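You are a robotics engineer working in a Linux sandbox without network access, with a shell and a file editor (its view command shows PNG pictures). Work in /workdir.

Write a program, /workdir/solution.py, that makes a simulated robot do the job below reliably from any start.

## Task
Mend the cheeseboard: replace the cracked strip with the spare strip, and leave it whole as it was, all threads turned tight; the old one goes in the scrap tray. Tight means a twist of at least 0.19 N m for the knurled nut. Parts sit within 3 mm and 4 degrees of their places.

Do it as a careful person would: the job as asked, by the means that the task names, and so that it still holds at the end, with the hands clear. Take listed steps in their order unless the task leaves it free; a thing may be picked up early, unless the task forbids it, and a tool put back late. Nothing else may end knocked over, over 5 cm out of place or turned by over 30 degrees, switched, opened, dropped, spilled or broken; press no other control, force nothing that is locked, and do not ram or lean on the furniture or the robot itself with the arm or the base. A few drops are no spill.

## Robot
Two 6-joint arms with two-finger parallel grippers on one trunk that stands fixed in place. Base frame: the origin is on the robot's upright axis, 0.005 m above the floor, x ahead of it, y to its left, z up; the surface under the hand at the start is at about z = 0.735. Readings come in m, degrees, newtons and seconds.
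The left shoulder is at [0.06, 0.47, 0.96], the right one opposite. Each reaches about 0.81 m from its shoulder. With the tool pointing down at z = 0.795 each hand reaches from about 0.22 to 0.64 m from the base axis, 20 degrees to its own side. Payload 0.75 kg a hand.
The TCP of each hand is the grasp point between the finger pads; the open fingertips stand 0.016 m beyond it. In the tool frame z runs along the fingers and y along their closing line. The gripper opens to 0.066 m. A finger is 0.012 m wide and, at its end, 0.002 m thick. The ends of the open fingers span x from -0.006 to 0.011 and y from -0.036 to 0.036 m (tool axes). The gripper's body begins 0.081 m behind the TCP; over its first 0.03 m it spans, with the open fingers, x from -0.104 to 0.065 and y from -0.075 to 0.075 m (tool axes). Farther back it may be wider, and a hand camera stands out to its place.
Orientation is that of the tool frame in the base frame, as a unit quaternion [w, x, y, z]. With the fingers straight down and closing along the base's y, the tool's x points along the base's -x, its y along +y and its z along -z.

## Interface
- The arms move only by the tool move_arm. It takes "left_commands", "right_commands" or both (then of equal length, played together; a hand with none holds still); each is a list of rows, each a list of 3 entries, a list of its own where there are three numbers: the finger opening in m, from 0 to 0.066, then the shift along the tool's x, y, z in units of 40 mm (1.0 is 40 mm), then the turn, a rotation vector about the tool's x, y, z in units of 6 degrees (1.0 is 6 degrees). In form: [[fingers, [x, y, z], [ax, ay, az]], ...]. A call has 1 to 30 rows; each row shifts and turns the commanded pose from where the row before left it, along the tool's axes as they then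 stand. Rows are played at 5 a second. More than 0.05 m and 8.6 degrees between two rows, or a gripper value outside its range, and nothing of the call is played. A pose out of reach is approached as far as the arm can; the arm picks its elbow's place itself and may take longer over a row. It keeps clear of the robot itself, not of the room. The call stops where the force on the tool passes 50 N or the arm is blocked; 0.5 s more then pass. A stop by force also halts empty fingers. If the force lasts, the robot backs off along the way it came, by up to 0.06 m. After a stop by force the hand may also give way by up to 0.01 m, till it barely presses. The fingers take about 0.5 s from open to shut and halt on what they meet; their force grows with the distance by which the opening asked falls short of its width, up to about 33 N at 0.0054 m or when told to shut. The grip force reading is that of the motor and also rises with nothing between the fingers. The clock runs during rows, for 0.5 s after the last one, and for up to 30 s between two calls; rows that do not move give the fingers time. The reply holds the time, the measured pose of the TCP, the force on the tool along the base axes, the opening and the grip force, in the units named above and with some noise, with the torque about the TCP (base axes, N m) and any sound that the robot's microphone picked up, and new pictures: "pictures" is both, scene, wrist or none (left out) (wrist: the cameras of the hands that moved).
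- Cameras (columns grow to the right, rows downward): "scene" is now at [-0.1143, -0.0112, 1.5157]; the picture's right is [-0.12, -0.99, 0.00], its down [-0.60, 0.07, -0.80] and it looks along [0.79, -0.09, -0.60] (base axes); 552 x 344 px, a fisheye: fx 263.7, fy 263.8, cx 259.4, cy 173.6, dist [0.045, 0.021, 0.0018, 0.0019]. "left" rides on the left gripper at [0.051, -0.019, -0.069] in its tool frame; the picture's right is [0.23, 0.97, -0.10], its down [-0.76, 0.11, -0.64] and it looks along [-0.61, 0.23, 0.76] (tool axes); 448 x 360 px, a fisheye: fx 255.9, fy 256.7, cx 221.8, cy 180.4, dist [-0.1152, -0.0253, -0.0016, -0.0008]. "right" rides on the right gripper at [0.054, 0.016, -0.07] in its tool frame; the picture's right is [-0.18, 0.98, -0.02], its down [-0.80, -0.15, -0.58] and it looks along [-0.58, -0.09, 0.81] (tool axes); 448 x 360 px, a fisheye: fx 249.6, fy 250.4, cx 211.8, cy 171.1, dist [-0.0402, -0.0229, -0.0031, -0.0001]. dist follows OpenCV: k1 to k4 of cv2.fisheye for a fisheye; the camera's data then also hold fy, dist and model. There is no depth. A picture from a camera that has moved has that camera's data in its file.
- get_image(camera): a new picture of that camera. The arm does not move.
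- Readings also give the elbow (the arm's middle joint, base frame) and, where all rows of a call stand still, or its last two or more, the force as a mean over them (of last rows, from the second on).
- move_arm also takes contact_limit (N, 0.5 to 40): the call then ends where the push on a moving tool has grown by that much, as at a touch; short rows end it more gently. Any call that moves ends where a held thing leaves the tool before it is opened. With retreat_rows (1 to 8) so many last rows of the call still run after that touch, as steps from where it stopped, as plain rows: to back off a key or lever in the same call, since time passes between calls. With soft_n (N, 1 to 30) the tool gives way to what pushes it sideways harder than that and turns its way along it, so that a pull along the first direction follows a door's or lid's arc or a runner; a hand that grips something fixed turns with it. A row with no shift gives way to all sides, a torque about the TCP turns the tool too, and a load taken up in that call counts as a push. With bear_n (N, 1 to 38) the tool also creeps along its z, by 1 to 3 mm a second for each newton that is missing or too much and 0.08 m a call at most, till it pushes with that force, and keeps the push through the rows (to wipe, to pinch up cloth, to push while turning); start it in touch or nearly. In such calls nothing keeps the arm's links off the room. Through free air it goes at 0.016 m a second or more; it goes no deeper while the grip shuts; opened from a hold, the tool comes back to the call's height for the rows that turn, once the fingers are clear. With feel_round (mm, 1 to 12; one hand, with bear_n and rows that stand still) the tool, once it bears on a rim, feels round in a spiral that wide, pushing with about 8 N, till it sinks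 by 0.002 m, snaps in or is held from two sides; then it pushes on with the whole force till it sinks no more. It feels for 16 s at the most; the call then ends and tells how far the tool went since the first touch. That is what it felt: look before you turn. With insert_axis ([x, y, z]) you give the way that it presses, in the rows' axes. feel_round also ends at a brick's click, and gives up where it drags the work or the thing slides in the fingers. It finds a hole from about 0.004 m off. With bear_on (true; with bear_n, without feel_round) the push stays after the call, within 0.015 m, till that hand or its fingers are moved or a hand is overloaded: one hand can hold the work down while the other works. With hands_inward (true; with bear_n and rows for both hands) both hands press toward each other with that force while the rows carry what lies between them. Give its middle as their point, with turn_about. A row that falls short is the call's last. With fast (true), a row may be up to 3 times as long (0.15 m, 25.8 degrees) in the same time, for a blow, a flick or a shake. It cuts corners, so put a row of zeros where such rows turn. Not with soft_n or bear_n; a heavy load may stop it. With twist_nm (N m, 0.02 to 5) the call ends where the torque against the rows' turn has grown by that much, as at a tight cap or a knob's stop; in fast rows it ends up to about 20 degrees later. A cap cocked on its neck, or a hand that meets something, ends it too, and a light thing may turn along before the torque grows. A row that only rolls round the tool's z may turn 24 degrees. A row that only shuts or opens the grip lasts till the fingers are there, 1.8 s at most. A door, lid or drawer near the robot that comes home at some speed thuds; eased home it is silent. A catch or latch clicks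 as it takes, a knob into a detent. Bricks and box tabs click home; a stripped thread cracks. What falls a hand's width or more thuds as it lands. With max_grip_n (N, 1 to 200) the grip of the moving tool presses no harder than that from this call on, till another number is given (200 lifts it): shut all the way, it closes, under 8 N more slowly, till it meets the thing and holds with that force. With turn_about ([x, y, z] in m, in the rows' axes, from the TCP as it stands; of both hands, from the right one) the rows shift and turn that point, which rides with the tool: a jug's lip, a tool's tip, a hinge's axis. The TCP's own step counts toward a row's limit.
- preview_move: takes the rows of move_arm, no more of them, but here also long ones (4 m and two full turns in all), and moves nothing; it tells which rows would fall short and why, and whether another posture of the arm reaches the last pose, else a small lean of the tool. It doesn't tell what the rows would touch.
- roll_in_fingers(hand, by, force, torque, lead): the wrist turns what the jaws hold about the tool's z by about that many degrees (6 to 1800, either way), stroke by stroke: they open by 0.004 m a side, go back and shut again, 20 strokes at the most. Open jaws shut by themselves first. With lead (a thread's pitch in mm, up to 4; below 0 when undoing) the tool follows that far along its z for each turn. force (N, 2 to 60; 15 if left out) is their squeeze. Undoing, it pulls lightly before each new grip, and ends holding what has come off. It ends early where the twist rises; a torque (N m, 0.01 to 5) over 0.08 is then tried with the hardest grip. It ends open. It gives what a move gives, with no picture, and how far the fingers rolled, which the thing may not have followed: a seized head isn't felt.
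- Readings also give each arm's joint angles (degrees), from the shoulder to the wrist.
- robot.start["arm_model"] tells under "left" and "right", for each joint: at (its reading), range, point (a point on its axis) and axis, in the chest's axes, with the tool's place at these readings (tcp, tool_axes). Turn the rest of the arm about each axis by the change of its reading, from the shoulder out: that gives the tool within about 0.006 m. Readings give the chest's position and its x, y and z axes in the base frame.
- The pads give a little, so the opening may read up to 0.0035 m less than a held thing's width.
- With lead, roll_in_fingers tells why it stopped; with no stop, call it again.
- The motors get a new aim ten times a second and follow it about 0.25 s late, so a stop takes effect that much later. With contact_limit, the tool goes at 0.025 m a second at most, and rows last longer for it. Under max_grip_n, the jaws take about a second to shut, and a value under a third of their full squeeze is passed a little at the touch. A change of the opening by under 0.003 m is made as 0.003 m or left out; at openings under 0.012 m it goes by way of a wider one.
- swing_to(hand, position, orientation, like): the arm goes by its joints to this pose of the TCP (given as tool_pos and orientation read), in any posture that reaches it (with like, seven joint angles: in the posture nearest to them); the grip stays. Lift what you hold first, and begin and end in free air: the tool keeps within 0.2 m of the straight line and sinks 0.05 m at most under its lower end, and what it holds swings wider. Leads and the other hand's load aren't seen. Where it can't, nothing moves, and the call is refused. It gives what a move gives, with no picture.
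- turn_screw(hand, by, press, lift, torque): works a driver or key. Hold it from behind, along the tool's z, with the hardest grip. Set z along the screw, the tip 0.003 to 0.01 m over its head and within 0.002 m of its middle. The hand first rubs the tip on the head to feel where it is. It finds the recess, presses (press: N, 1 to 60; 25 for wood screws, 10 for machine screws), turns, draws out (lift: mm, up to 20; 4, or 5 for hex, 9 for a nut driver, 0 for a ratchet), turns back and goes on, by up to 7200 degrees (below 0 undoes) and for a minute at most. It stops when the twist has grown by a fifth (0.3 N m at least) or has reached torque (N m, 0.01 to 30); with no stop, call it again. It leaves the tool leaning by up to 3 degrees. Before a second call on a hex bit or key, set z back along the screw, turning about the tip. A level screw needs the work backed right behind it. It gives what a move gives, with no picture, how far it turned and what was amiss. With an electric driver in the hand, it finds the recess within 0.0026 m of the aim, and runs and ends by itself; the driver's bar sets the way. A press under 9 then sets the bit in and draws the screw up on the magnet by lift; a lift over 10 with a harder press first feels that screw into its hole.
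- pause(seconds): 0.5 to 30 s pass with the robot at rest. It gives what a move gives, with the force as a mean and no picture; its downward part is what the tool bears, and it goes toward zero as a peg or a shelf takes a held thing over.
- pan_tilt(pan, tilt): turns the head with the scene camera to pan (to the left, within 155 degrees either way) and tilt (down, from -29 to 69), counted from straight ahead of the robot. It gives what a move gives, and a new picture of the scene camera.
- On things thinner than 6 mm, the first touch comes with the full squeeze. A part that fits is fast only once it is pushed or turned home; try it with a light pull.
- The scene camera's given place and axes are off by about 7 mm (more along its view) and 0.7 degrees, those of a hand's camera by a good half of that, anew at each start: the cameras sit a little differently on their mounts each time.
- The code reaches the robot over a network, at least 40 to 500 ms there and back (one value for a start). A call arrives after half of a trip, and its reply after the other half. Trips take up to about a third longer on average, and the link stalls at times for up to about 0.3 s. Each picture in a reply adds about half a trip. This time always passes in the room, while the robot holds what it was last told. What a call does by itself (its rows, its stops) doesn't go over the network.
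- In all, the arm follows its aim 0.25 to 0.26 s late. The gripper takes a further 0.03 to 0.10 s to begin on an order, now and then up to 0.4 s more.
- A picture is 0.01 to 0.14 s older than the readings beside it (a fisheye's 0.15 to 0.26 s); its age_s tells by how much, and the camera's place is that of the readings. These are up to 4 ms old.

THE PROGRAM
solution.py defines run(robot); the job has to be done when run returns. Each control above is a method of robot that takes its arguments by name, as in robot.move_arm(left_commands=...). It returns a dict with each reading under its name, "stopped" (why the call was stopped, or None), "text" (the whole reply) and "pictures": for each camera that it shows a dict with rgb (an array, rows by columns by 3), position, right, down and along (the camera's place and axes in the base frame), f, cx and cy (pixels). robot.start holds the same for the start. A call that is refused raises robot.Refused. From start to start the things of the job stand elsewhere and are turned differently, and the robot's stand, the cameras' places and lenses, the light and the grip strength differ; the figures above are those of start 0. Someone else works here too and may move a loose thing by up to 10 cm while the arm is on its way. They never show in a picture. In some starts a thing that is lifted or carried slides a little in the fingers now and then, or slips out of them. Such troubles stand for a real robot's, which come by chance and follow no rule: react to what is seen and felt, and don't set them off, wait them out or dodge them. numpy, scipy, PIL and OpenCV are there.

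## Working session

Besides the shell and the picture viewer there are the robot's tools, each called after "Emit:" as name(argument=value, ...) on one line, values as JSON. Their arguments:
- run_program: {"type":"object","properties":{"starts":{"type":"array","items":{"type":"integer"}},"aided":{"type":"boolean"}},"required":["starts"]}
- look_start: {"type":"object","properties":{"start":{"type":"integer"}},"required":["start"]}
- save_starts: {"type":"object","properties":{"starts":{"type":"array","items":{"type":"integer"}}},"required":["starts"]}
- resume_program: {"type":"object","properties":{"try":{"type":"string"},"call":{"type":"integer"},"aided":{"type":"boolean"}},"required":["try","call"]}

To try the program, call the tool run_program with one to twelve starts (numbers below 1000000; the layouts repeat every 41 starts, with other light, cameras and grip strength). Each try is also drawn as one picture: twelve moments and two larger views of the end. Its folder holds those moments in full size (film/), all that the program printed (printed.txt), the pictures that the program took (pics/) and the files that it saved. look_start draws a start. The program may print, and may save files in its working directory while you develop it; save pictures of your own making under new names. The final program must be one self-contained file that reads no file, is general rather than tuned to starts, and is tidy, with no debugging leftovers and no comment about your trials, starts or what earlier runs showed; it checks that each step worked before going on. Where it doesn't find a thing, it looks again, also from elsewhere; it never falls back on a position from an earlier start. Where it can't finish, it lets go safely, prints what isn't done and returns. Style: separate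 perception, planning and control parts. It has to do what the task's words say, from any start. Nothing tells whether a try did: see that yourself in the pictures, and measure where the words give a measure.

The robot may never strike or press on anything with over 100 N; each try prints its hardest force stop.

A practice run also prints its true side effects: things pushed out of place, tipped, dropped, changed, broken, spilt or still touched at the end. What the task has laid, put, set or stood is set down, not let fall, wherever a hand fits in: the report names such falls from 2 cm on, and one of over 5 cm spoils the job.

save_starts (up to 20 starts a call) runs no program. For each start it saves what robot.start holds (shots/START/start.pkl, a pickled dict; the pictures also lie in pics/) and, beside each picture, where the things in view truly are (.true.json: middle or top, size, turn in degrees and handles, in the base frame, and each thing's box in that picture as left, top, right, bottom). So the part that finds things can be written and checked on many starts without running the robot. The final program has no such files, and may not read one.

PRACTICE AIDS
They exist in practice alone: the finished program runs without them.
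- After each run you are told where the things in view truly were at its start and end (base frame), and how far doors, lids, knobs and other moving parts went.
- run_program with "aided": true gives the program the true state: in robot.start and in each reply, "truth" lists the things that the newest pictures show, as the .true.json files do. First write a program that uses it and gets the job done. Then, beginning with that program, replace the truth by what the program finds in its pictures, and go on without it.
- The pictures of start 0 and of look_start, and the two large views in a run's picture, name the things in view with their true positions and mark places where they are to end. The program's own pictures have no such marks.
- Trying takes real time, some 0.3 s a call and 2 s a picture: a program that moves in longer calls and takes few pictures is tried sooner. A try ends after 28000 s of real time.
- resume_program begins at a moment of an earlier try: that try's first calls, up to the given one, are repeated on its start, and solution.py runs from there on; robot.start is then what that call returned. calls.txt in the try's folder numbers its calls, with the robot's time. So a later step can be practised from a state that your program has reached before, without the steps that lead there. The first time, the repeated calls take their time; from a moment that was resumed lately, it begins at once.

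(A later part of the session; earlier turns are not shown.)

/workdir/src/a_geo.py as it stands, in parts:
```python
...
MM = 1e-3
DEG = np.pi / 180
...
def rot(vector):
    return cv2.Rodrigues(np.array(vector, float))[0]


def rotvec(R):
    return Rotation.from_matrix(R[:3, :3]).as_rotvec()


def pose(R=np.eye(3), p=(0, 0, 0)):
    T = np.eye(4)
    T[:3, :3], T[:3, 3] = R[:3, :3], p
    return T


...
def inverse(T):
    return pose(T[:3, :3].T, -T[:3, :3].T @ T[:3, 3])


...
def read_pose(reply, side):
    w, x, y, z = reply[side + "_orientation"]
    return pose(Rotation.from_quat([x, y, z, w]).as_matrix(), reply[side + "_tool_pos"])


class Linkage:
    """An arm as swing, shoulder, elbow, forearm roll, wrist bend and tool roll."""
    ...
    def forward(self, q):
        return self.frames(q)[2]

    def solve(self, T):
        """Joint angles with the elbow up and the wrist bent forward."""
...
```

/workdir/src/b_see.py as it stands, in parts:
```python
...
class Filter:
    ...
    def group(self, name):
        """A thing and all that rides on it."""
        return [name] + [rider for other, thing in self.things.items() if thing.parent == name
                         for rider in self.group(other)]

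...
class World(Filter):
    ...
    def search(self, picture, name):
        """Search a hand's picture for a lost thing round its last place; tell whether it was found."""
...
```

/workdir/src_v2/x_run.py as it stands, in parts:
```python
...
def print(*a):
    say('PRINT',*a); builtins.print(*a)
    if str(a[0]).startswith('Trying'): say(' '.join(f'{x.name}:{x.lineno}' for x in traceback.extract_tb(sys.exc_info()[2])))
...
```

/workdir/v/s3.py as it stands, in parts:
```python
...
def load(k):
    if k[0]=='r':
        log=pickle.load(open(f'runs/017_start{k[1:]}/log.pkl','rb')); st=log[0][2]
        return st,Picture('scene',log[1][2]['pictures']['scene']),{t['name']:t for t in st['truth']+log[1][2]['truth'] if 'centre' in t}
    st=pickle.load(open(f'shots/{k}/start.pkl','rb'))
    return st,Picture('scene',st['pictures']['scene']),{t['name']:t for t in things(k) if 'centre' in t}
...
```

```bash
cd /workdir; cat v/ed.py; cat v/lag4.py; cat lg.py; grep -n "aim\|depths\|PRINT\|STOP\|=== step" runs/025_start65/out.txt | sed -n 1,200p | cut -c1-200 | tail -90
```

```text
def sub(f,a,b):
    p='/workdir/src/'+f; s=open(p).read(); assert s.count(a)==1,(f,s.count(a),a); open(p,'w').write(s.replace(a,b))
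import numpy as np,glob
np.set_printoptions(precision=3,suppress=True,linewidth=200); D=np.pi/180
A=np.vstack([np.c_[a,np.full(len(a),i)] for i,a in enumerate(map(np.load,sorted(glob.glob('/workdir/runs/026*/lag.npy'))))]); A=A[A[:,25]==0]
q,dq,ld,W=A[:,:6]/D,A[:,6:12]/D,A[:,12:18],A[:,18:24]
for j in range(6):
    w=W[:,j]; l=ld[:,j]; X=np.c_[1+0*w,l,w,w*np.abs(l)]; c=np.linalg.lstsq(X,dq[:,j],rcond=None)[0]; e=dq[:,j]-X@c
    print(j,c,'sd %.2f'%e.std(),'load %.1f..%.1f'%(l.min(),l.max()),'runs',*['%+.2f/%+.2f'%(e[k].mean(),(e*w)[k].mean()) for i in range(3) for s in(1,-1) if (k:=(A[:,26]==i)&(A[:,24]==s)).any()],'| elbow',*['%+.2f(%.2f)'%(e[k].mean(),e[k].std()) for a,b in((0,25),(25,40),(40,80),(80,180)) if (k:=(q[:,2]>a)&(q[:,2]<=b)).any()])
import sys,pickle,numpy as np
sys.path.insert(0,'src')
from a_geo import *
np.set_printoptions(precision=1,suppress=True,linewidth=220)
d,a,b=sys.argv[1],int(sys.argv[2]),int(sys.argv[3]); names=sys.argv[4:]
log=pickle.load(open(f'runs/{d}/log.pkl','rb'))
import re
base=int(re.search(r'call (\d+)',open(f'runs/{d}/out.txt').readline()).group(1))
for n in range(a,min(b+1,base+len(log))):
    f,k,r=log[n-base]; s='right' if 'right_commands' in k else 'left'; T=read_pose(r,s)
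    rows=k.get(s+'_commands',[])
    print(n,s[0],len(rows),T[:3,3]*1000,'tilt %.1f'%(np.degrees(np.arccos(-T[2,2]))),'F',r[s+'_wrist_force'],r[s+'_ft_torque'],'w',round(r[s+'_grip_width']*1000,1),*[(t['centre'],t['yaw'],t['tilt']) for t in r.get('truth',[]) if any(x in t['name'] for x in names) and 'centre' in t and r.get('pictures')])
447:632 depths [-0.54 -1.32] | F [11.2, -10.2, 4.4] [0.33, 0.17, -0.03] w 22.20
450:635 aim [1.98 1.66 0.62 1.46 1.63 0.42] | F [11.5, -9.9, 2.4] [0.11, 0.15, -0.01] w 22.20
453:637 aim [ 0.76  0.59 -1.39  0.18  0.55 -2.14] | F [12.4, -11.4, 2.3] [0.13, 0.17, -0.03] w 22.20
456:639 aim [-0.22 -0.37 -0.17  0.88 -0.28 -0.11] | F [12.4, -11.0, 2.5] [0.13, 0.18, -0.05] w 22.20
459:641 aim [-0.25  0.77 -0.19 -0.53  0.75 -0.58] | F [11.5, -12.3, 2.2] [0.08, 0.22, 0.0] w 22.20
462:643 aim [ 0.73 -0.81 -0.62  0.44 -0.83 -0.42] | F [11.3, -11.0, 1.6] [0.09, 0.19, -0.03] w 22.20
465:645 aim [-0.27  0.87  0.68 -0.53  0.85  0.49] | F [12.2, -11.8, 2.3] [0.1, 0.16, -0.04] w 22.20
468:647 depths [0.78 0.19] | F [11.5, -9.1, 3.8] [0.18, 0.15, -0.11] w 22.20
471:650 aim [ 0.92  1.25 -1.05  0.54  1.22 -1.88] | F [11.6, -11.5, 2.1] [0.09, 0.18, -0.02] w 22.20
474:652 aim [0.4  0.95 0.7  1.41 1.03 0.67] | F [11.4, -10.6, 2.3] [0.12, 0.2, -0.05] w 22.20
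477:654 aim [-0.1  -0.11  0.89 -0.24 -0.12  0.4 ] | F [12.0, -11.2, 2.5] [0.09, 0.16, -0.01] w 22.20
480:656 depths [-0.58 -1.83] | F [11.8, -10.8, 5.9] [0.37, 0.17, -0.05] w 22.20
481:PRINT Trying again, as the handle does not go onto the rods.
495:682 aim [ 0.78  1.16 -1.41 -0.29  1.08 -0.93] | F [12.8, -10.8, 1.6] [0.16, 0.2, -0.08] w 22.20
498:684 aim [ 0.49 -1.16 -1.03  0.52 -1.16 -0.6 ] | F [11.2, -11.5, 1.4] [0.12, 0.15, -0.07] w 22.20
501:686 aim [0.5  1.38 0.32 1.07 1.43 0.31] | F [12.1, -10.9, 2.6] [0.12, 0.18, -0.01] w 22.20
504:688 aim [ 0.82 -1.08  0.71  1.74 -1.    1.19] | F [12.2, -10.6, 2.4] [0.11, 0.2, -0.03] w 22.20
507:690 aim [ 0.87 -0.79  2.37  0.97 -0.78  3.58] | F [11.1, -9.6, 2.6] [0.1, 0.2, -0.02] w 22.20
510:692 aim [ 0.81 -0.91  1.51  1.21 -0.88  2.12] | F [12.8, -11.5, 2.9] [0.09, 0.15, -0.02] w 22.20
513:694 depths [-0.79 -2.53] | F [11.3, -9.9, 5.5] [0.43, 0.15, -0.01] w 22.20
516:697 aim [ 1.32  1.18  0.64 -0.05  1.08  0.93] | F [13.0, -11.9, 3.0] [0.14, 0.21, -0.04] w 22.20
519:699 aim [-0.17 -1.05  0.21  0.68 -0.98 -0.15] | F [10.5, -9.2, 1.8] [0.1, 0.19, -0.05] w 22.20
522:701 aim [-0.29 -0.51 -1.11 -0.35 -0.51 -1.07] | F [12.5, -11.9, 1.9] [0.09, 0.17, -0.05] w 22.20
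525:703 depths [-0.91 -2.51] | F [11.4, -9.4, 5.1] [0.39, 0.21, -0.06] w 22.20
528:706 aim [ 2.31 -0.14  3.62  2.36 -0.13  4.78] | F [11.6, -10.7, 3.2] [0.09, 0.18, -0.01] w 22.20
531:708 aim [ 1.67 -2.17  1.26  1.73 -2.16  2.87] | F [12.6, -11.4, 2.5] [0.15, 0.16, -0.01] w 22.20
534:710 aim [ 0.97 -1.33  2.72  1.2  -1.31  3.08] | F [12.6, -10.9, 2.2] [0.14, 0.17, -0.05] w 22.20
537:712 aim [ 1.91 -1.02  4.19  2.19 -0.98  6.12] | F [12.8, -11.2, 2.7] [0.1, 0.21, -0.07] w 22.20
540:714 aim [ 1.72 -2.06  3.12  2.19 -2.03  3.96] | F [12.9, -11.7, 3.1] [0.12, 0.15, -0.03] w 22.20
543:716 aim [ 2.17 -2.94  3.99  1.36 -2.99  5.41] | F [12.3, -11.4, 1.9] [0.1, 0.2, -0.07] w 22.20
546:718 depths [-0.82 -3.98] | F [11.4, -10.6, 5.5] [0.42, 0.12, -0.03] w 22.20
549:721 aim [ 4.43 -2.68  6.41  4.04 -2.66  9.92] | F [11.9, -11.1, 3.0] [0.13, 0.2, -0.03] w 22.20
552:723 aim [ 1.65 -0.73  3.56  2.53 -0.66  4.62] | F [12.8, -11.4, 2.1] [0.07, 0.19, -0.06] w 22.20
555:725 aim [ 2.38 -2.49  4.3   2.42 -2.48  5.8 ] | F [13.3, -11.0, 2.0] [0.12, 0.18, 0.01] w 22.20
558:727 aim [ 4.22 -2.63  3.52  3.94 -2.63  5.74] | F [13.1, -11.7, 2.4] [0.08, 0.15, -0.03] w 22.20
561:729 aim [ 2.54 -2.82  2.62  2.45 -2.8   5.13] | F [11.3, -11.3, 2.8] [0.12, 0.21, -0.06] w 22.20
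564:731 aim [ 2.   -2.38  4.38  1.88 -2.37  6.46] | F [11.8, -11.5, 3.0] [0.12, 0.18, -0.06] w 22.20
567:733 depths [-0.52 -3.72] | F [10.7, -9.8, 5.1] [0.44, 0.2, -0.02] w 22.20
570:736 aim [ 3.6  -3.34  7.24  2.78 -3.38 10.04] | F [11.6, -11.4, 2.2] [0.11, 0.18, -0.04] w 22.20
573:738 aim [ 3.95 -3.9   7.43  3.47 -3.91  9.85] | F [12.7, -11.2, 2.9] [0.13, 0.2, -0.03] w 22.20
576:740 aim [ 4.74 -3.3   8.47  4.58 -3.28 11.76] | F [13.3, -12.1, 2.5] [0.1, 0.17, -0.02] w 22.20
579:742 aim [ 3.47 -3.35  9.49  3.46 -3.32 12.65] | F [10.9, -9.0, 1.9] [0.12, 0.14, -0.02] w 22.20
582:744 aim [ 4.59 -3.91  6.99  5.04 -3.85  9.65] | F [6.2, -5.0, -1.2] [0.04, -0.06, 0.07] w 22.20
585:746 aim [ 4.52 -3.04  9.03  4.93 -2.97 12.28] | F [13.5, -11.5, 2.9] [0.11, 0.18, -0.04] w 22.20
588:748 depths [-0.55 -3.8 ] | F [10.0, -9.3, 5.4] [0.43, 0.24, 0.0] w 22.20
591:751 aim [ 5.56 -4.61  8.33  4.09 -4.68 11.43] | F [12.7, -10.7, 2.3] [0.11, 0.15, -0.05] w 22.20
594:753 aim [ 4.57 -4.76 11.49  4.76 -4.69 15.52] | F [12.5, -10.3, 2.6] [0.14, 0.17, -0.01] w 22.20
597:755 aim [ 5.03 -4.69 13.97  5.12 -4.63 18.05] | F [4.1, -4.5, -1.9] [0.06, 0.11, -0.03] w 22.20
600:757 aim [ 4.2  -3.59 12.3   4.06 -3.55 15.83] | F [13.6, -11.6, 2.7] [0.1, 0.18, -0.06] w 22.20
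603:759 aim [ 4.31 -4.95 10.62  4.28 -4.89 14.96] | F [12.3, -10.9, 3.3] [0.09, 0.18, -0.05] w 22.20
606:761 aim [ 5.21 -2.77  9.45  5.21 -2.74 12.41] | F [12.1, -12.1, 3.5] [0.07, 0.19, -0.02] w 22.20
609:763 depths [-0.52 -4.39] | F [11.1, -10.4, 6.2] [0.41, 0.2, -0.05] w 22.20
610:PRINT Trying again, as the handle does not go onto the rods.
624:789 aim [ 5.21 -2.57  7.55  5.47 -2.52 10.55] | F [12.2, -11.2, 2.7] [0.12, 0.16, -0.03] w 22.20
627:791 aim [ 5.46 -3.5   9.73  5.58 -3.45 12.95] | F [11.7, -11.4, 1.9] [0.13, 0.19, -0.03] w 22.20
630:793 aim [ 5.03 -2.98 11.19  4.94 -2.93 14.92] | F [10.8, -9.9, 1.3] [0.07, 0.15, -0.02] w 22.20
633:795 aim [ 4.84 -4.77 10.42  5.31 -4.69 14.01] | F [13.2, -12.6, 3.5] [0.13, 0.17, -0.07] w 22.20
636:797 aim [ 4.43 -3.55 12.55  3.86 -3.55 16.07] | F [12.6, -11.5, 3.0] [0.1, 0.18, -0.08] w 22.20
639:799 aim [ 3.33 -3.59 11.7   3.52 -3.54 15.  ] | F [12.7, -12.0, 2.7] [0.11, 0.16, -0.04] w 22.20
642:801 depths [-1.  -5.4] | F [6.5, -5.5, 3.3] [0.36, 0.05, -0.02] w 22.20
645:804 aim [ 4.7  -3.26  9.35  4.44 -3.25 12.36] | F [12.5, -11.7, 2.5] [0.08, 0.18, -0.04] w 22.20
648:806 aim [ 3.99 -2.8   9.01  4.69 -2.72 11.69] | F [13.0, -11.9, 2.6] [0.11, 0.2, -0.03] w 22.20
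651:808 aim [ 3.35 -4.13  7.71  3.07 -4.13 10.6 ] | F [12.4, -11.6, 2.4] [0.1, 0.17, -0.06] w 22.20
654:810 aim [ 3.7  -3.84  8.52  3.66 -3.8  11.72] | F [11.6, -11.5, 2.2] [0.13, 0.18, -0.02] w 22.20
657:812 aim [ 4.68 -5.14  8.26  3.97 -5.16 11.21] | F [12.6, -11.4, 2.0] [0.14, 0.16, 0.01] w 22.20
660:814 aim [ 4.94 -4.19 11.18  4.32 -4.19 14.79] | F [10.4, -10.1, 1.1] [0.17, 0.15, -0.01] w 22.20
663:816 depths [-1.   -4.97] | F [9.6, -11.1, 6.2] [0.5, 0.13, -0.01] w 22.20
666:819 aim [ 4.78 -4.42 12.53  4.56 -4.4  15.73] | F [11.8, -10.5, 2.7] [0.11, 0.19, -0.03] w 22.20
669:821 aim [ 5.04 -3.91  9.41  4.8  -3.88 13.23] | F [13.2, -10.5, 2.8] [0.12, 0.16, -0.04] w 22.20
672:823 aim [ 5.04 -4.08  8.46  4.67 -4.06 12.05] | F [13.9, -11.0, 2.7] [0.07, 0.17, -0.05] w 22.20
675:825 aim [ 5.21 -4.8   8.48  4.97 -4.78 11.81] | F [12.6, -12.3, 1.5] [0.11, 0.18, -0.02] w 22.20
678:827 aim [ 5.23 -2.47 11.21  4.58 -2.46 15.01] | F [12.3, -10.9, 2.6] [0.08, 0.21, -0.07] w 22.20
681:829 aim [ 5.23 -4.51  9.84  4.95 -4.49 13.33] | F [13.4, -12.8, 3.3] [0.09, 0.17, -0.06] w 22.20
684:831 depths [-0.62 -5.11] | F [10.4, -10.3, 6.6] [0.44, 0.21, -0.01] w 22.20
687:834 aim [ 4.27 -3.65  9.1   4.4  -3.6  12.17] | F [10.0, -7.6, 0.9] [0.13, 0.15, -0.05] w 22.20
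690:836 aim [ 4.54 -4.73  9.18  4.83 -4.68 12.07] | F [12.6, -10.6, 3.3] [0.12, 0.18, -0.03] w 22.20
693:838 aim [ 5.75 -3.28 12.46  5.62 -3.24 16.26] | F [12.7, -11.2, 2.9] [0.12, 0.16, -0.02] w 22.20
696:840 aim [ 4.37 -4.52 12.32  4.03 -4.5  15.98] | F [11.8, -11.5, 3.0] [0.09, 0.18, -0.04] w 22.20
699:842 aim [ 6.18 -4.38 12.52  5.48 -4.37 16.77] | F [12.7, -10.8, 3.2] [0.12, 0.15, -0.03] w 22.20
702:844 aim [ 4.65 -6.11 11.64  4.44 -6.07 15.71] | F [12.9, -10.9, 3.4] [0.14, 0.18, -0.05] w 22.20
705:846 depths [-0.29 -5.28] | F [10.7, -10.2, 5.2] [0.44, 0.14, 0.0] w 22.20
708:849 aim [ 6.02 -4.23 12.27  6.11 -4.18 15.92] | F [12.6, -11.7, 2.5] [0.11, 0.15, -0.07] w 22.20
711:851 aim [ 6.18 -5.07 14.39  5.   -5.09 18.84] | F [11.6, -11.8, 2.5] [0.11, 0.17, -0.05] w 22.20
714:853 aim [ 5.89 -3.48 16.63  5.5  -3.45 20.83] | F [12.7, -11.3, 3.5] [0.11, 0.17, -0.03] w 22.20
717:855 aim [ 5.5  -5.29 15.44  5.16 -5.25 19.61] | F [13.1, -11.3, 2.5] [0.12, 0.23, -0.04] w 22.20
720:857 aim [ 5.48 -5.26 15.42  4.82 -5.23 20.17] | F [5.6, -4.6, -0.8] [0.0, 0.06, 0.03] w 22.20
723:859 aim [ 6.49 -5.36 14.24  5.96 -5.32 19.07] | F [13.0, -11.7, 2.3] [0.14, 0.24, -0.04] w 22.20
726:861 depths [-0.36 -6.32] | F [9.2, -9.0, 6.0] [0.46, 0.22, 0.01] w 22.20
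729:864 aim [ 7.54 -4.02 16.3   7.04 -3.98 21.04] | F [13.0, -11.0, 2.7] [0.17, 0.12, 0.03] w 22.20
732:866 aim [ 6.41 -7.46 12.75  5.59 -7.4  18.66] | F [12.0, -11.4, 2.7] [0.12, 0.14, 0.0] w 22.20
```

```bash
cd /workdir; cat > v/drift.py <<'E'
import sys,pickle,numpy as np
sys.path.insert(0,'/workdir/src')
from a_geo import *
np.set_printoptions(precision=2,suppress=True,linewidth=220)
d,a,b,st=sys.argv[1],int(sys.argv[2]),int(sys.argv[3]),int(sys.argv[4])
log=pickle.load(open(f'/workdir/runs/{d}/log.pkl','rb'))
L=Linkage(log[0][2],'left'); C=read_pose(log[0][2],'left')
for n,(f,k,r) in enumerate(log):
    rows=k.get('left_commands',[])
    for _,s,w in rows: C=C@pose(rot(np.array(w)*6*DEG),np.array(s)*.04)
    T=read_pose(r,'left')
    if f=='swing_to' and k['hand']=='left':
        w,x,y,z=k['orientation']; C=pose(Rotation.from_quat([x,y,z,w]).as_matrix(),k['position'])
    if a<=n<=b and (n-a)%st==0: print(n,len(rows),'q',(L.solve(T)/DEG).round(1),'dq',(L.solve(C)-L.solve(T))/DEG,'dp',(C-T)[:3,3]/MM,'dw',rotvec(C@inverse(T))/DEG,r.get('stopped'),'OOR'*('out of reach' in r.get('text','')))
    if rows and (r['stopped'] or 'out of reach' in r['text']): C=L.forward(L.solve(T))
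E
python3 v/drift.py 025_start65 560 870 14; grep -n "=== step\|TEXT\|STOP" runs/025_start65/out.txt | cut -c1-250| head -30
```

```text
560 8 q [ -42.    50.9   31.5  -11.8   88.5 -135.9] dq [ 0.74 -2.47  1.11 -0.06 -0.9   0.97] dp [ 3.68  6.25 18.49] dw [-1.55 -1.88 -0.02] None 
574 1 q [-12.8  29.8  96.8 -20.3  50.9 -95.8] dq [ 0.61  1.29 -0.36  0.66 -0.3   0.11] dp [ 2.43  5.84 -8.07] dw [0.72 0.48 0.18] None 
588 8 q [-13.1  37.9  97.7 -21.9  42.1 -93.3] dq [ 0.92  1.36 -0.56  1.13  0.01  0.05] dp [ 1.99  8.82 -8.28] dw [0.94 0.6  0.05] None 
602 5 q [ -42.    49.7   33.7  -12.    86.8 -135.2] dq [ 0.64 -1.56  0.77  0.1  -0.6   0.57] dp [ 3.85  5.51 11.26] dw [-0.86 -1.25  0.23] None 
616 8 q [ -42.    50.6   31.5  -11.9   88.4 -136.1] dq [ 0.65 -2.11  0.76 -0.01 -0.66  0.74] dp [ 3.39  5.5  16.82] dw [-1.35 -1.67  0.07] None 
630 1 q [ -42.    50.4   32.1  -11.8   88.3 -136. ] dq [ 0.59 -2.09  0.62  0.08 -0.57  0.83] dp [ 3.25  5.24 17.29] dw [-1.31 -1.78 -0.08] None 
644 8 q [ -42.    50.7   31.3  -11.8   88.6 -135.8] dq [ 0.47 -2.68  1.95  0.16 -1.61  0.46] dp [ 2.32  4.94 15.95] dw [-1.45 -1.92  0.37] None 
658 0 q [ -42.3   50.2   30.1  -11.8   89.7 -136.4] dq [ 0.51 -0.44  2.01 -0.11 -1.64  0.59] dp [ 3.49  3.2  -6.18] dw [-0.14 -0.07  0.26] None 
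672 1 q [-13.3  33.1  97.1 -20.1  47.  -95.7] dq [ 0.33  1.27  0.3   0.54 -0.68  0.29] dp [ -1.72   4.75 -10.7 ] dw [ 0.76  0.71 -0.12] None 
686 1 q [ -41.6   51.2   30.5  -12.7   89.6 -135.8] dq [ 0.38 -3.16  2.97  0.19 -2.12  0.81] dp [ 0.81  5.18 15.05] dw [-1.42 -2.    0.09] None 
700 8 q [ -41.9   51.8   29.7  -12.7   89.9 -135.8] dq [ 0.55 -3.25  3.03  0.09 -2.02  0.96] dp [ 1.45  6.44 15.73] dw [-1.45 -1.92  0.08] None 
714 1 q [ -42.1   52.1   28.2  -12.4   90.2 -136.2] dq [ 0.46 -3.58  3.96 -0.02 -2.45  1.16] dp [-0.28  6.28 14.1 ] dw [-1.43 -1.76 -0.14] None 
728 8 q [ -41.9   51.    29.9  -12.4   89.2 -135.6] dq [ 0.41 -3.27  3.16  0.01 -1.95  0.83] dp [-0.32  5.8  15.15] dw [-1.39 -1.7   0.03] None 
742 1 q [ -41.9   51.4   27.7  -12.3   90.1 -135.8] dq [ 0.43 -3.33  3.37 -0.07 -2.17  0.8 ] dp [-0.22  5.57 14.93] dw [-1.49 -1.68  0.1 ] None 
756 8 q [ -41.9   50.8   28.4  -12.8   89.8 -135.8] dq [ 0.38 -3.93  4.83  0.14 -3.22  1.03] dp [-0.65  6.31 12.7 ] dw [-1.47 -1.99  0.12] None 
770 1 q [-12.8  37.5  97.7 -22.7  42.  -92.3] dq [ 0.69  1.3   1.04  0.02 -1.53  0.94] dp [ -4.07   7.56 -13.39] dw [0.65 0.57 0.17] None 
784 1 q [-12.8  36.6  96.5 -20.9  44.8 -94.4] dq [ 0.58 -1.32  0.65  0.65 -1.4   0.17] dp [5.17 5.93 6.62] dw [ 0.37 -2.15  0.33] None 
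798 8 q [ -42.1   50.7   29.1  -11.7   89.3 -136.1] dq [ 0.45 -3.62  4.22 -0.18 -2.83  1.15] dp [-0.56  5.7  13.24] dw [-1.64 -1.76 -0.11] None 
812 1 q [ -42.2   50.9   29.4  -11.7   88.5 -135.5] dq [ 0.43 -4.23  5.45  0.03 -3.43  0.85] dp [-1.42  7.31 12.25] dw [-1.47 -1.79  0.31] None 
826 8 q [ -41.5   50.8   29.1  -13.1   89.  -135. ] dq [ 0.23 -3.71  4.39  0.19 -2.91  0.61] dp [-1.4  5.3 12.9] dw [-1.36 -1.85  0.33] None 
840 1 q [ -41.5   50.5   29.4  -13.4   88.8 -135.1] dq [ 0.34 -4.22  5.37  0.1  -3.46  1.15] dp [-1.77  6.61 12.55] dw [-1.49 -2.    0.05] None 
854 8 q [ -41.5   51.2   27.5  -13.3   89.6 -135.1] dq [ 0.21 -4.77  6.28  0.13 -3.79  1.07] dp [-3.66  6.82 13.09] dw [-1.45 -1.96  0.07] None 
868 1 q [ -41.5   51.4   26.   -13.    90.6 -135.6] dq [ 0.03 -5.39  7.63 -0.01 -4.29  1.02] dp [-6.85  6.56 11.73] dw [-1.42 -1.64  0.01] None 
1:=== step 0 survey cradle call 0 t 0.00
12:=== step 1 set_aside near nut call 20 t 77.10
25:=== step 2 set_aside far nut call 74 t 216.40
57:=== step 3 set_aside handle call 230 t 539.20
65:=== step 4 set_aside maple call 248 t 576.50
73:=== step 5 scrap cracked call 266 t 615.70
89:=== step 6 fit_strip spare call 305 t 699.40
113:=== step 7 fit_strip maple call 335 t 762.00
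206:=== step 8 fit_strip handle call 419 t 921.40
```

```bash
cd /workdir; cat > v/drift2.py <<'E'
import sys,pickle,numpy as np
sys.path.insert(0,'/workdir/src')
from a_geo import *
np.set_printoptions(precision=4,suppress=True,linewidth=220)
log=pickle.load(open(f'/workdir/runs/025_start65/log.pkl','rb'))
print(len(log))
for n in (839,840,845,846,847):
    print(n,{k:v for k,v in log[n][1].items() if 'comm' not in k})
    for r in log[n][1]['left_commands']: print('   ',np.array(r[1]),np.array(r[2]))
np.set_printoptions(precision=2)
def test(name,fs,fw=lambda w:w):
    C=read_pose(log[600][2],'left'); out=[]
    for n in range(601,len(log)):
        f,k,r=log[n]; rows=k.get('left_commands',[])
        for _,s,w in rows: C=C@pose(rot(fw(np.array(w))*6*DEG),fs(np.array(s))*.04)
        if len(rows)==8: T=read_pose(r,'left'); out.append(np.r_[n,(C-T)[:3,3]/MM,rotvec(C@inverse(T))/DEG,T[1,3]])
    o=np.array(out); o=o[np.abs(o[:,7]-np.median(o[:,7]))<.02]
    X=np.c_[1+0*o[:,0],o[:,0]/300]; c=np.linalg.lstsq(X,o[:,1:7],rcond=None)[0]
    print(name,'drift',c[1],'res',(o[:,1:7]-X@c).std(0))
test('exact',lambda s:s)
for d in (2,3,4): test('round%d'%d,lambda s:s.round(d),lambda s:s.round(d))
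for t in (.001,.003,.01,.03): test('dead%g'%t,lambda s:s*(np.abs(s)>t)); test('rowdead%g'%t,lambda s:s*(np.linalg.norm(s)>t))
E
python3 v/drift2.py
```

```text
991
839 {}
    [0.1214 0.1353 0.3172] [-0.441  -0.2167 -0.0655]
    [0. 0. 0.] [0. 0. 0.]
    [-0.0017 -0.0537 -0.581 ] [0.3846 0.2247 0.1004]
    [-0.0278 -0.0361 -0.0243] [ 0.052  -0.0007 -0.0337]
    [-0.031  -0.0022  0.0963] [0. 0. 0.]
    [-0.0233 -0.0018  0.0722] [0. 0. 0.]
    [-0.0195 -0.0016  0.0601] [0. 0. 0.]
    [-0.0195 -0.0017  0.06  ] [0. 0. 0.]
840 {'pictures': 'wrist'}
    [0. 0. 0.] [0. 0. 0.]
845 {}
    [-0.0366  0.0012  0.1069] [0. 0. 0.]
    [-0.0366  0.0012  0.1069] [0. 0. 0.]
    [-0.0366  0.0012  0.1069] [0. 0. 0.]
    [-0.0366  0.0012  0.1069] [0. 0. 0.]
    [-0.0366  0.0012  0.1069] [0. 0. 0.]
846 {'pictures': 'wrist'}
    [0. 0. 0.] [0. 0. 0.]
847 {}
    [ 0.1625 -0.084  -0.1847] [-0.1243 -0.0924 -0.0527]
    [ 0.0594  0.076  -0.0769] [-0.1147 -0.093   0.0194]
    [ 0.0076  0.0127 -0.0457] [-0.0494 -0.0472 -0.0117]
exact drift [-9.1   0.21 -5.24  0.07  0.12  0.07] res [1.09 0.78 1.12 0.12 0.14 0.16]
round2 drift [-20.1   -0.32 -25.7    1.53   0.81  -0.52] res [1.54 2.52 1.43 0.3  0.2  0.25]
round3 drift [-8.76  0.89 -5.58  0.07  0.08  0.08] res [1.09 0.77 1.29 0.12 0.14 0.16]
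round4 drift [-9.14  0.18 -5.18  0.07  0.13  0.07] res [1.09 0.77 1.12 0.12 0.14 0.16]
dead0.001 drift [-10.89   0.04  -5.2    0.07   0.12   0.07] res [1.01 0.78 1.13 0.12 0.14 0.16]
rowdead0.001 drift [-9.1   0.21 -5.24  0.07  0.12  0.07] res [1.09 0.78 1.12 0.12 0.14 0.16]
dead0.003 drift [-30.62  -1.75  -4.47   0.07   0.12   0.07] res [1.48 0.75 1.14 0.12 0.14 0.16]
rowdead0.003 drift [-9.1   0.21 -5.24  0.07  0.12  0.07] res [1.09 0.78 1.12 0.12 0.14 0.16]
dead0.01 drift [-23.65  -4.45  -4.05   0.07   0.12   0.07] res [1.76 0.87 1.15 0.12 0.14 0.16]
rowdead0.01 drift [-9.1   0.21 -5.24  0.07  0.12  0.07] res [1.09 0.78 1.12 0.12 0.14 0.16]
dead0.03 drift [  13.5  -448.07   32.58    0.07    0.12    0.07] res [ 3.36 10.88  2.11  0.12  0.14  0.16]
rowdead0.03 drift [-8.63 -0.04 -8.24  0.07  0.12  0.07] res [1.05 0.79 1.21 0.12 0.14 0.16]
```

```bash
cd /workdir; cat > v/drift3.py <<'E'
import sys,pickle,numpy as np,glob
sys.path.insert(0,'/workdir/src')
from a_geo import *
np.set_printoptions(precision=2,suppress=True,linewidth=220)
for d in ('025_start65','025_start9','025_start41'):
    log=pickle.load(open(f'/workdir/runs/{d}/log.pkl','rb'))
    C=read_pose(log[0][2],'left'); out=[]; bad=0
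    for n in range(1,len(log)):
        f,k,r=log[n]; rows=k.get('left_commands',[])
        for _,s,w in rows: C=C@pose(rot(np.array(w)*6*DEG),np.array(s)*.04)
        bad+=bool(r['stopped'] or 'out of reach' in r['text'])
        if len(rows)==8 and not np.any(rows[1][1]): T=read_pose(r,'left'); out.append(np.r_[n,(C-T)[:3,3]/MM,rotvec(C@inverse(T))/DEG,T[:3,3],bad])
    o=np.array(out); D=np.diff(o,axis=0); D=D[(np.linalg.norm(D[:,7:10],axis=1)<.01)&(D[:,10]==0)]
    for g in np.unique(D[:,0]):
        k=D[:,0]==g
        if k.sum()>2: print(d,'gap',g,'n',k.sum(),'mean',D[k,1:7].mean(0),'sum',D[k,1:7].sum(0))
E
python3 v/drift3.py; grep -n "aim\|depths\|PRINT" runs/025_start9/out.txt | cut -c1-75 | awk 'NR>8 && (NR<40 || NR%8==0)' | head -60
```

```text
025_start65 gap 1.0 n 7 mean [ 0.09 -0.39  0.37  0.04 -0.02 -0.06] sum [ 0.61 -2.72  2.56  0.31 -0.17 -0.45]
025_start65 gap 2.0 n 149 mean [-0.08  0.06  0.08 -0.02 -0.02 -0.01] sum [-11.68   9.23  11.41  -2.76  -2.59  -1.44]
025_start65 gap 5.0 n 34 mean [-0.09 -0.23 -0.51  0.05  0.06  0.02] sum [ -2.96  -7.94 -17.47   1.77   1.93   0.62]
025_start9 gap 1.0 n 16 mean [ 0.03  0.35 -0.06 -0.02 -0.05  0.04] sum [ 0.52  5.53 -1.03 -0.3  -0.78  0.72]
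025_start9 gap 2.0 n 81 mean [ 0.01 -0.01 -0.03 -0.    0.01 -0.01] sum [ 0.41 -0.47 -2.43 -0.31  0.58 -0.87]
025_start9 gap 5.0 n 31 mean [ 0.01  0.04 -0.14 -0.   -0.02  0.05] sum [ 0.21  1.33 -4.36 -0.11 -0.51  1.46]
025_start9 gap 7.0 n 9 mean [-0.83 -0.47 -1.34  0.05  0.09 -0.03] sum [ -7.46  -4.21 -12.04   0.44   0.83  -0.26]
025_start41 gap 1.0 n 48 mean [ 0.15 -0.16 -0.11 -0.02 -0.    0.03] sum [ 7.19 -7.84 -5.05 -0.84 -0.05  1.31]
025_start41 gap 2.0 n 41 mean [-0.04  0.22 -0.69  0.06  0.09  0.02] sum [ -1.7    8.98 -28.4    2.56   3.81   0.72]
025_start41 gap 6.0 n 22 mean [-0.09  0.03 -0.34  0.05  0.01 -0.04] sum [-2.07  0.74 -7.45  1.14  0.16 -0.96]
025_start41 gap 7.0 n 9 mean [-0.23 -0.06  2.69 -0.19 -0.18 -0.02] sum [-2.06 -0.58 24.19 -1.75 -1.61 -0.21]
025_start41 gap 8.0 n 6 mean [ 0.28 -0.16  1.24 -0.13 -0.17 -0.09] sum [ 1.66 -0.97  7.44 -0.76 -1.05 -0.56]
136:326 aim [-0.55  0.68  0.49 -0.89  0.67  0.53] | F [1.0, -0.2, 2.4] [0.2
139:328 aim [ 0.85  0.17 -1.33  0.58  0.16 -0.79] | F [0.5, -0.8, 1.8] [0.2
142:330 depths [5.21 2.09] | F [1.1, 0.1, 3.5] [0.02, 0.09, 0.0] w 21.80
145:333 aim [ 1.47 -0.92  1.4   1.02 -0.92  2.98] | F [0.8, -0.5, 2.2] [0.2
148:335 aim [-0.61  0.54  0.4  -1.18  0.53 -0.41] | F [0.5, -1.5, 2.2] [0.2
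151:337 aim [-0.37 -0.14 -0.25 -0.13 -0.14 -0.04] | F [0.5, 0.3, 2.0] [0.22
154:339 depths [0.3  0.13] | F [2.9, -2.1, 13.3] [0.32, 0.1, -0.04] w 21.80
157:342 aim [ 0.87 -0.62  0.9   0.95 -0.61  1.68] | F [0.1, -1.0, 2.5] [0.2
160:344 aim [ 0.83 -0.05  1.3   0.82 -0.05  0.68] | F [1.5, -1.4, 2.7] [0.2
163:346 aim [ 0.    0.02 -1.22  0.04  0.02 -0.42] | F [0.8, -1.0, 2.6] [0.2
166:348 depths [0.2  0.44] | F [2.9, -2.4, 14.4] [0.31, 0.08, -0.01] w 21.8
169:351 aim [ 1.19 -0.28  0.57  0.57 -0.29  0.14] | F [0.5, -0.8, 1.9] [0.2
172:353 aim [-0.1  -0.21  0.89 -0.7  -0.22  0.7 ] | F [0.1, -0.4, 2.2] [0.1
175:355 aim [ 0.68 -0.4   0.17  0.57 -0.4   0.59] | F [0.7, -1.1, 2.5] [0.1
178:357 aim [ 0.91 -0.27 -0.15  0.23 -0.29  0.07] | F [0.6, -0.3, 2.6] [0.1
181:359 aim [-1.03 -0.3   0.14 -0.34 -0.28  0.69] | F [0.8, -1.8, 1.5] [0.1
184:361 aim [ 1.22 -0.06 -0.43  0.84 -0.07 -0.55] | F [-0.4, -0.3, 2.4] [0.
187:363 depths [5.64 6.15] | F [0.6, 0.1, 1.7] [0.18, 0.12, -0.01] w 21.80
202:386 aim [ 1.47 -0.2   0.79  2.1  -0.17  1.19] | F [0.7, -0.8, 2.7] [0.1
205:388 aim [ 0.58  0.4   0.11 -0.    0.38 -0.36] | F [0.2, -0.4, 1.9] [0.1
208:390 aim [-1.    0.35 -0.66 -0.7   0.36 -1.05] | F [1.0, 0.1, 2.2] [0.19
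211:392 aim [ 1.08 -0.5   0.99  1.33 -0.49  0.57] | F [0.4, -0.8, 2.2] [0.2
214:394 aim [0.86 0.24 0.08 1.2  0.25 0.03] | F [0.9, -0.6, 1.8] [0.18, 0.1
217:396 aim [-0.33 -0.39 -0.19 -0.37 -0.39 -0.39] | F [0.1, -0.6, 1.8] [0.2
220:398 depths [1.04 1.13] | F [2.5, -2.2, 13.9] [0.26, 0.13, -0.02] w 21.5
223:401 aim [0.52 0.52 0.93 0.88 0.53 0.19] | F [0.8, -0.5, 2.8] [0.17, 0.1
226:403 aim [ 0.76 -0.45  0.2  -0.2  -0.48  0.86] | F [-0.2, -1.8, 1.0] [0.
229:405 aim [-0.6   1.22 -0.98 -0.67  1.22 -2.02] | F [0.5, -1.1, 2.2] [0.2
232:407 aim [-0.67  0.36 -0.36 -0.49  0.37  0.25] | F [0.3, -1.2, 1.6] [0.1
235:409 depths [0.89 1.27] | F [0.3, 0.8, 9.1] [-0.07, -0.03, 0.02] w 21.50
238:412 aim [ 0.31 -0.4   0.9  -0.12 -0.42  0.26] | F [0.8, -1.2, 2.5] [0.1
241:414 depths [0.78 0.55] | F [3.1, -0.2, 14.9] [0.27, 0.18, -0.05] w 21.5
265:433 aim [1.05 0.71 0.88 0.14 0.67 0.75] | F [0.7, -0.7, 2.4] [0.18, 0.1
298:472 aim [-1.07 -0.24  1.   -1.21 -0.25  1.7 ] | F [0.5, -1.8, 2.1] [0.1
322:490 aim [0.69 0.44 0.06 0.2  0.42 1.06] | F [1.3, -0.3, 2.7] [0.18, 0.1
344:PRINT Trying again, as the handle does not go onto the rods.
379:547 aim [ 0.16 -1.01  0.47  0.11 -1.01  0.71] | F [0.8, -1.3, 1.6] [0.2
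403:565 aim [-0.39 -0.71 -0.25 -0.52 -0.71  0.92] | F [-0.4, -0.4, 2.4] [0.
427:582 depths [1.23 2.  ] | F [3.9, -2.5, 12.9] [0.28, 0.19, -0.09] w 21.5
460:620 aim [ 1.21 -0.41 -0.59  1.53 -0.4  -0.69] | F [0.0, -0.7, 2.2] [0.1
484:638 aim [1.01 0.45 1.18 1.14 0.46 1.46] | F [0.3, -0.9, 1.5] [0.16, 0.0
508:656 aim [ 1.08 -0.82  0.17  0.03 -0.86 -0.68] | F [2.3, -1.7, 1.6] [0.1
530:PRINT Trying again, as the handle does not go onto the rods.
565:714 depths [0.58 1.38] | F [2.0, -1.5, 9.2] [0.33, 0.14, -0.01] w 21.50
589:733 aim [ 0.6   0.3   0.62 -0.02  0.28 -0.72] | F [0.3, -0.8, 3.1] [0.1
622:773 depths [0.7  2.21] | F [3.7, -2.2, 14.4] [0.26, 0.15, -0.03] w 21.5
646:792 aim [-0.41  0.14 -0.29  0.38  0.17 -0.55] | F [0.7, -1.1, 1.4] [0.1
711:926 aim [-0.57  0.64  0.07] | F [8.9, -13.9, 3.1] [0.13, 0.15, -0.01] w
```

```bash
cd /workdir; grep -l feel_round src/* src_v1/* *.py; cat > v/ent.py <<'E'
import re,sys,glob,numpy as np
np.set_printoptions(precision=1,suppress=True,linewidth=200)
offs=[(0,0),(0,0),(1.2,0),(-1.2,0),(0,1.2),(0,-1.2)]
for f in sorted(sum([glob.glob(f'/workdir/runs/{a}*/out.txt') for a in sys.argv[1:]],[])):
    s=''; 
    for l in open(f):
        if l.startswith('=== step') and 'fit_strip' in l: s+=' | '+l.split()[4][:2]+':'
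        if ' depths ' in l:
            d=np.array(re.search(r'\[(.*?)\]',l).group(1).split(),float); s+='+' if d.min()>3 else 'h' if d.max()>3 else '.'
    print(f.split('/')[3],s)
E
python3 v/ent.py 021 022 023 025; grep -B3 depths runs/025_start9/out.txt | grep "aim\|depths" | awk 'NR>8' | cut -c1-100 | paste - - | sed 's/| F \[[^]]*\] \[[^]]*\] w [0-9.]*//' | head -32 | cut -c1-150
```

```text
021_start12 
021_start20 
021_start35 
021_start9 
022_start4  | sp:+ | ma:+ | ha:+
022_start5  | sp:+ | ma:+ | ha:+
022_start76 
022_start9 
023_start41 
023_start51  | sp:
023_start52  | sp:+ | ma:+ | ha:+
023_start54  | sp:+ | ma:+ | ha:h+
023_start56  | sp:+ | ma:+ | ha:+
023_start60  | sp:+ | ma:+ | ha:+
023_start63  | sp:+ | ma:+ | ha:+
023_start68  | sp:+ | ma:+ | ha:+
023_start76  | sp:+ | ma:+ | ha:
023_start77  | sp:+ | ma:.+ | ha:+
023_start78 
023_start9 
025_start41  | sp:+ | ma:+ | ha:.++
025_start45 
025_start49  | sp:+ | ma:+ | ha:+
025_start51  | sp:+ | ma:+ | ha:+
025_start61  | sp:+ | ma:h..+ | ha:+
025_start62  | sp:+ | ma:+ | ha:+
025_start65  | sp:+ | ma:h...+ | ha:....................................
025_start74 
025_start76  | sp:+ | ma:+ | ha:+
025_start78  | sp:+ | ma:.+...h.+ | ha:+
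025_start80  | sp:+ | ma:+ | ha:+
025_start9  | sp:+ | ma:h..+ | ha:......h..h.....h......h....h.h...+
361 aim [ 1.22 -0.06 -0.43  0.84 -0.07 -0.55] 	363 depths [5.64 6.15] | F [0.6, 0.1, 1.7] [0.18, 0.12, -0.01] w 21.80
396 aim [-0.33 -0.39 -0.19 -0.37 -0.39 -0.39] 	398 depths [1.04 1.13] | F [2.5, -2.2, 13.9] [0.26, 0.13, -0.02] w 21.50
407 aim [-0.67  0.36 -0.36 -0.49  0.37  0.25] 	409 depths [0.89 1.27] | F [0.3, 0.8, 9.1] [-0.07, -0.03, 0.02] w 21.50
412 aim [ 0.31 -0.4   0.9  -0.12 -0.42  0.26] 	414 depths [0.78 0.55] | F [3.1, -0.2, 14.9] [0.27, 0.18, -0.05] w 21.50
419 aim [-0.05 -0.24  0.05 -0.07 -0.23  0.61] 	421 depths [0.86 2.01] | F [1.9, -0.3, 11.1] [0.06, 0.08, -0.04] w 21.50
426 aim [ 0.24  0.35  0.2   0.47  0.36 -0.13] 	428 depths [2.28 2.64] | F [2.9, -0.5, 13.6] [0.19, 0.18, -0.27] w 21.50
435 aim [ 0.1  -0.6   0.07  0.25 -0.59 -0.01] 	437 depths [0.81 0.88] | F [3.2, -1.3, 12.7] [0.28, 0.11, -0.07] w 21.50
467 aim [ 0.21 -0.06 -1.19 -0.21 -0.08 -0.92] 	469 depths [1.25 3.03] | F [3.4, -0.3, 12.6] [0.28, 0.1, -0.07] w 21.50
476 aim [ 0.04 -0.04  0.36  0.34 -0.03 -0.08] 	478 depths [0.83 2.  ] | F [3.2, -1.9, 13.8] [0.29, 0.11, -0.06] w 21.50
483 aim [ 0.27 -0.01  0.19  0.11 -0.02  0.5 ] 	485 depths [0.59 1.24] | F [1.2, 0.7, 10.6] [0.02, 0.06, 0.01] w 21.50
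492 aim [-0.46  0.26 -0.89 -0.56  0.26 -2.12] 	494 depths [0.96 7.37] | F [3.4, -3.4, 5.5] [0.33, 0.12, 0.03] w 21.50
497 aim [0.33 0.12 0.96 0.49 0.12 0.48] 	499 depths [1.16 2.49] | F [2.0, 0.5, 11.4] [0.26, 0.16, -0.01] w 21.50
504 aim [0.1  0.38 1.02 0.01 0.38 0.67] 	506 depths [0.95 1.45] | F [3.8, -1.5, 14.6] [0.26, 0.12, -0.07] w 21.50
536 aim [ 0.13 -0.53 -0.45  0.33 -0.52  0.28] 	538 depths [0.63 1.3 ] | F [2.4, -3.1, 14.2] [0.27, 0.16, -0.03] w 21.50
549 aim [-0.52  0.63 -0.79 -0.11  0.65 -0.29] 	551 depths [0.86 2.58] | F [1.5, -1.0, 12.2] [0.27, 0.13, -0.01] w 21.50
556 aim [0.14 0.37 0.81 0.01 0.36 0.65] 	558 depths [0.9  1.71] | F [3.4, -1.7, 14.3] [0.28, 0.16, -0.02] w 21.50
569 aim [-0.8  -0.1   0.78  0.18 -0.05  0.24] 	571 depths [0.78 3.01] | F [2.6, -1.3, 12.1] [0.25, 0.15, -0.06] w 21.50
580 aim [-0.11 -0.47 -0.3  -0.42 -0.48 -0.55] 	582 depths [1.23 2.  ] | F [3.9, -2.5, 12.9] [0.28, 0.19, -0.09] w 21.50
593 aim [ 0.2   0.57 -0.08 -0.14  0.55 -0.65] 	595 depths [1.05 2.38] | F [3.0, -1.3, 11.6] [0.25, 0.15, -0.08] w 21.50
622 aim [-0.64 -0.08 -0.06 -0.47 -0.07 -0.5 ] 	624 depths [0.83 2.71] | F [2.6, -2.7, 12.5] [0.29, 0.23, -0.01] w 21.50
627 aim [-0.   -0.04  0.43 -0.13 -0.04  0.4 ] 	629 depths [0.9  2.18] | F [2.2, -1.8, 13.2] [0.3, 0.14, -0.1] w 21.50
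642 aim [0.83 0.34 0.   0.24 0.32 0.1 ] 	644 depths [1.06 1.44] | F [2.5, -2.2, 12.7] [0.27, 0.17, -0.03] w 21.50
651 aim [-0.52 -0.26 -0.52 -0.4  -0.25 -1.48] 	653 depths [1.23 2.59] | F [3.2, -3.6, 12.7] [0.3, 0.15, -0.04] w 21.50
662 aim [ 0.17 -0.19 -0.03  0.46 -0.18 -0.16] 	664 depths [2.47 3.19] | F [1.0, -0.8, 7.9] [0.24, 0.15, -0.1] w 21.50
669 aim [ 0.33  0.2  -0.2  -0.54  0.17 -1.22] 	671 depths [1.45 2.49] | F [3.1, -2.5, 12.4] [0.28, 0.12, -0.06] w 21.50
700 aim [ 0.41 -0.43  0.05  0.12 -0.44 -0.55] 	702 depths [0.54 1.96] | F [3.1, -2.1, 14.1] [0.3, 0.15, -0.08] w 21.50
707 aim [-0.45 -0.28  1.02 -0.08 -0.27  1.24] 	709 depths [0.58 2.66] | F [3.0, -1.3, 14.3] [0.28, 0.14, -0.02] w 21.50
712 aim [-0.5  -0.08 -0.33 -0.27 -0.07 -0.98] 	714 depths [0.58 1.38] | F [2.0, -1.5, 9.2] [0.33, 0.14, -0.01] w 21.50
721 aim [-0.4  -0.32 -1.35 -0.39 -0.32 -1.58] 	723 depths [0.59 3.65] | F [0.9, -1.2, 3.8] [0.31, 0.13, 0.02] w 21.50
728 aim [-0.63  0.13 -0.15 -0.08  0.16  0.1 ] 	730 depths [0.87 2.16] | F [2.7, -1.7, 14.0] [0.34, 0.14, -0.04] w 21.50
735 aim [-0.32  0.55  0.42  0.28  0.58  0.75] 	737 depths [0.94 3.18] | F [1.5, -0.8, 10.1] [0.32, 0.12, 0.06] w 21.50
771 aim [-0.02  0.27  0.29  0.38  0.29 -0.09] 	773 depths [0.7  2.21] | F [3.7, -2.2, 14.4] [0.26, 0.15, -0.03] w 21.50
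```

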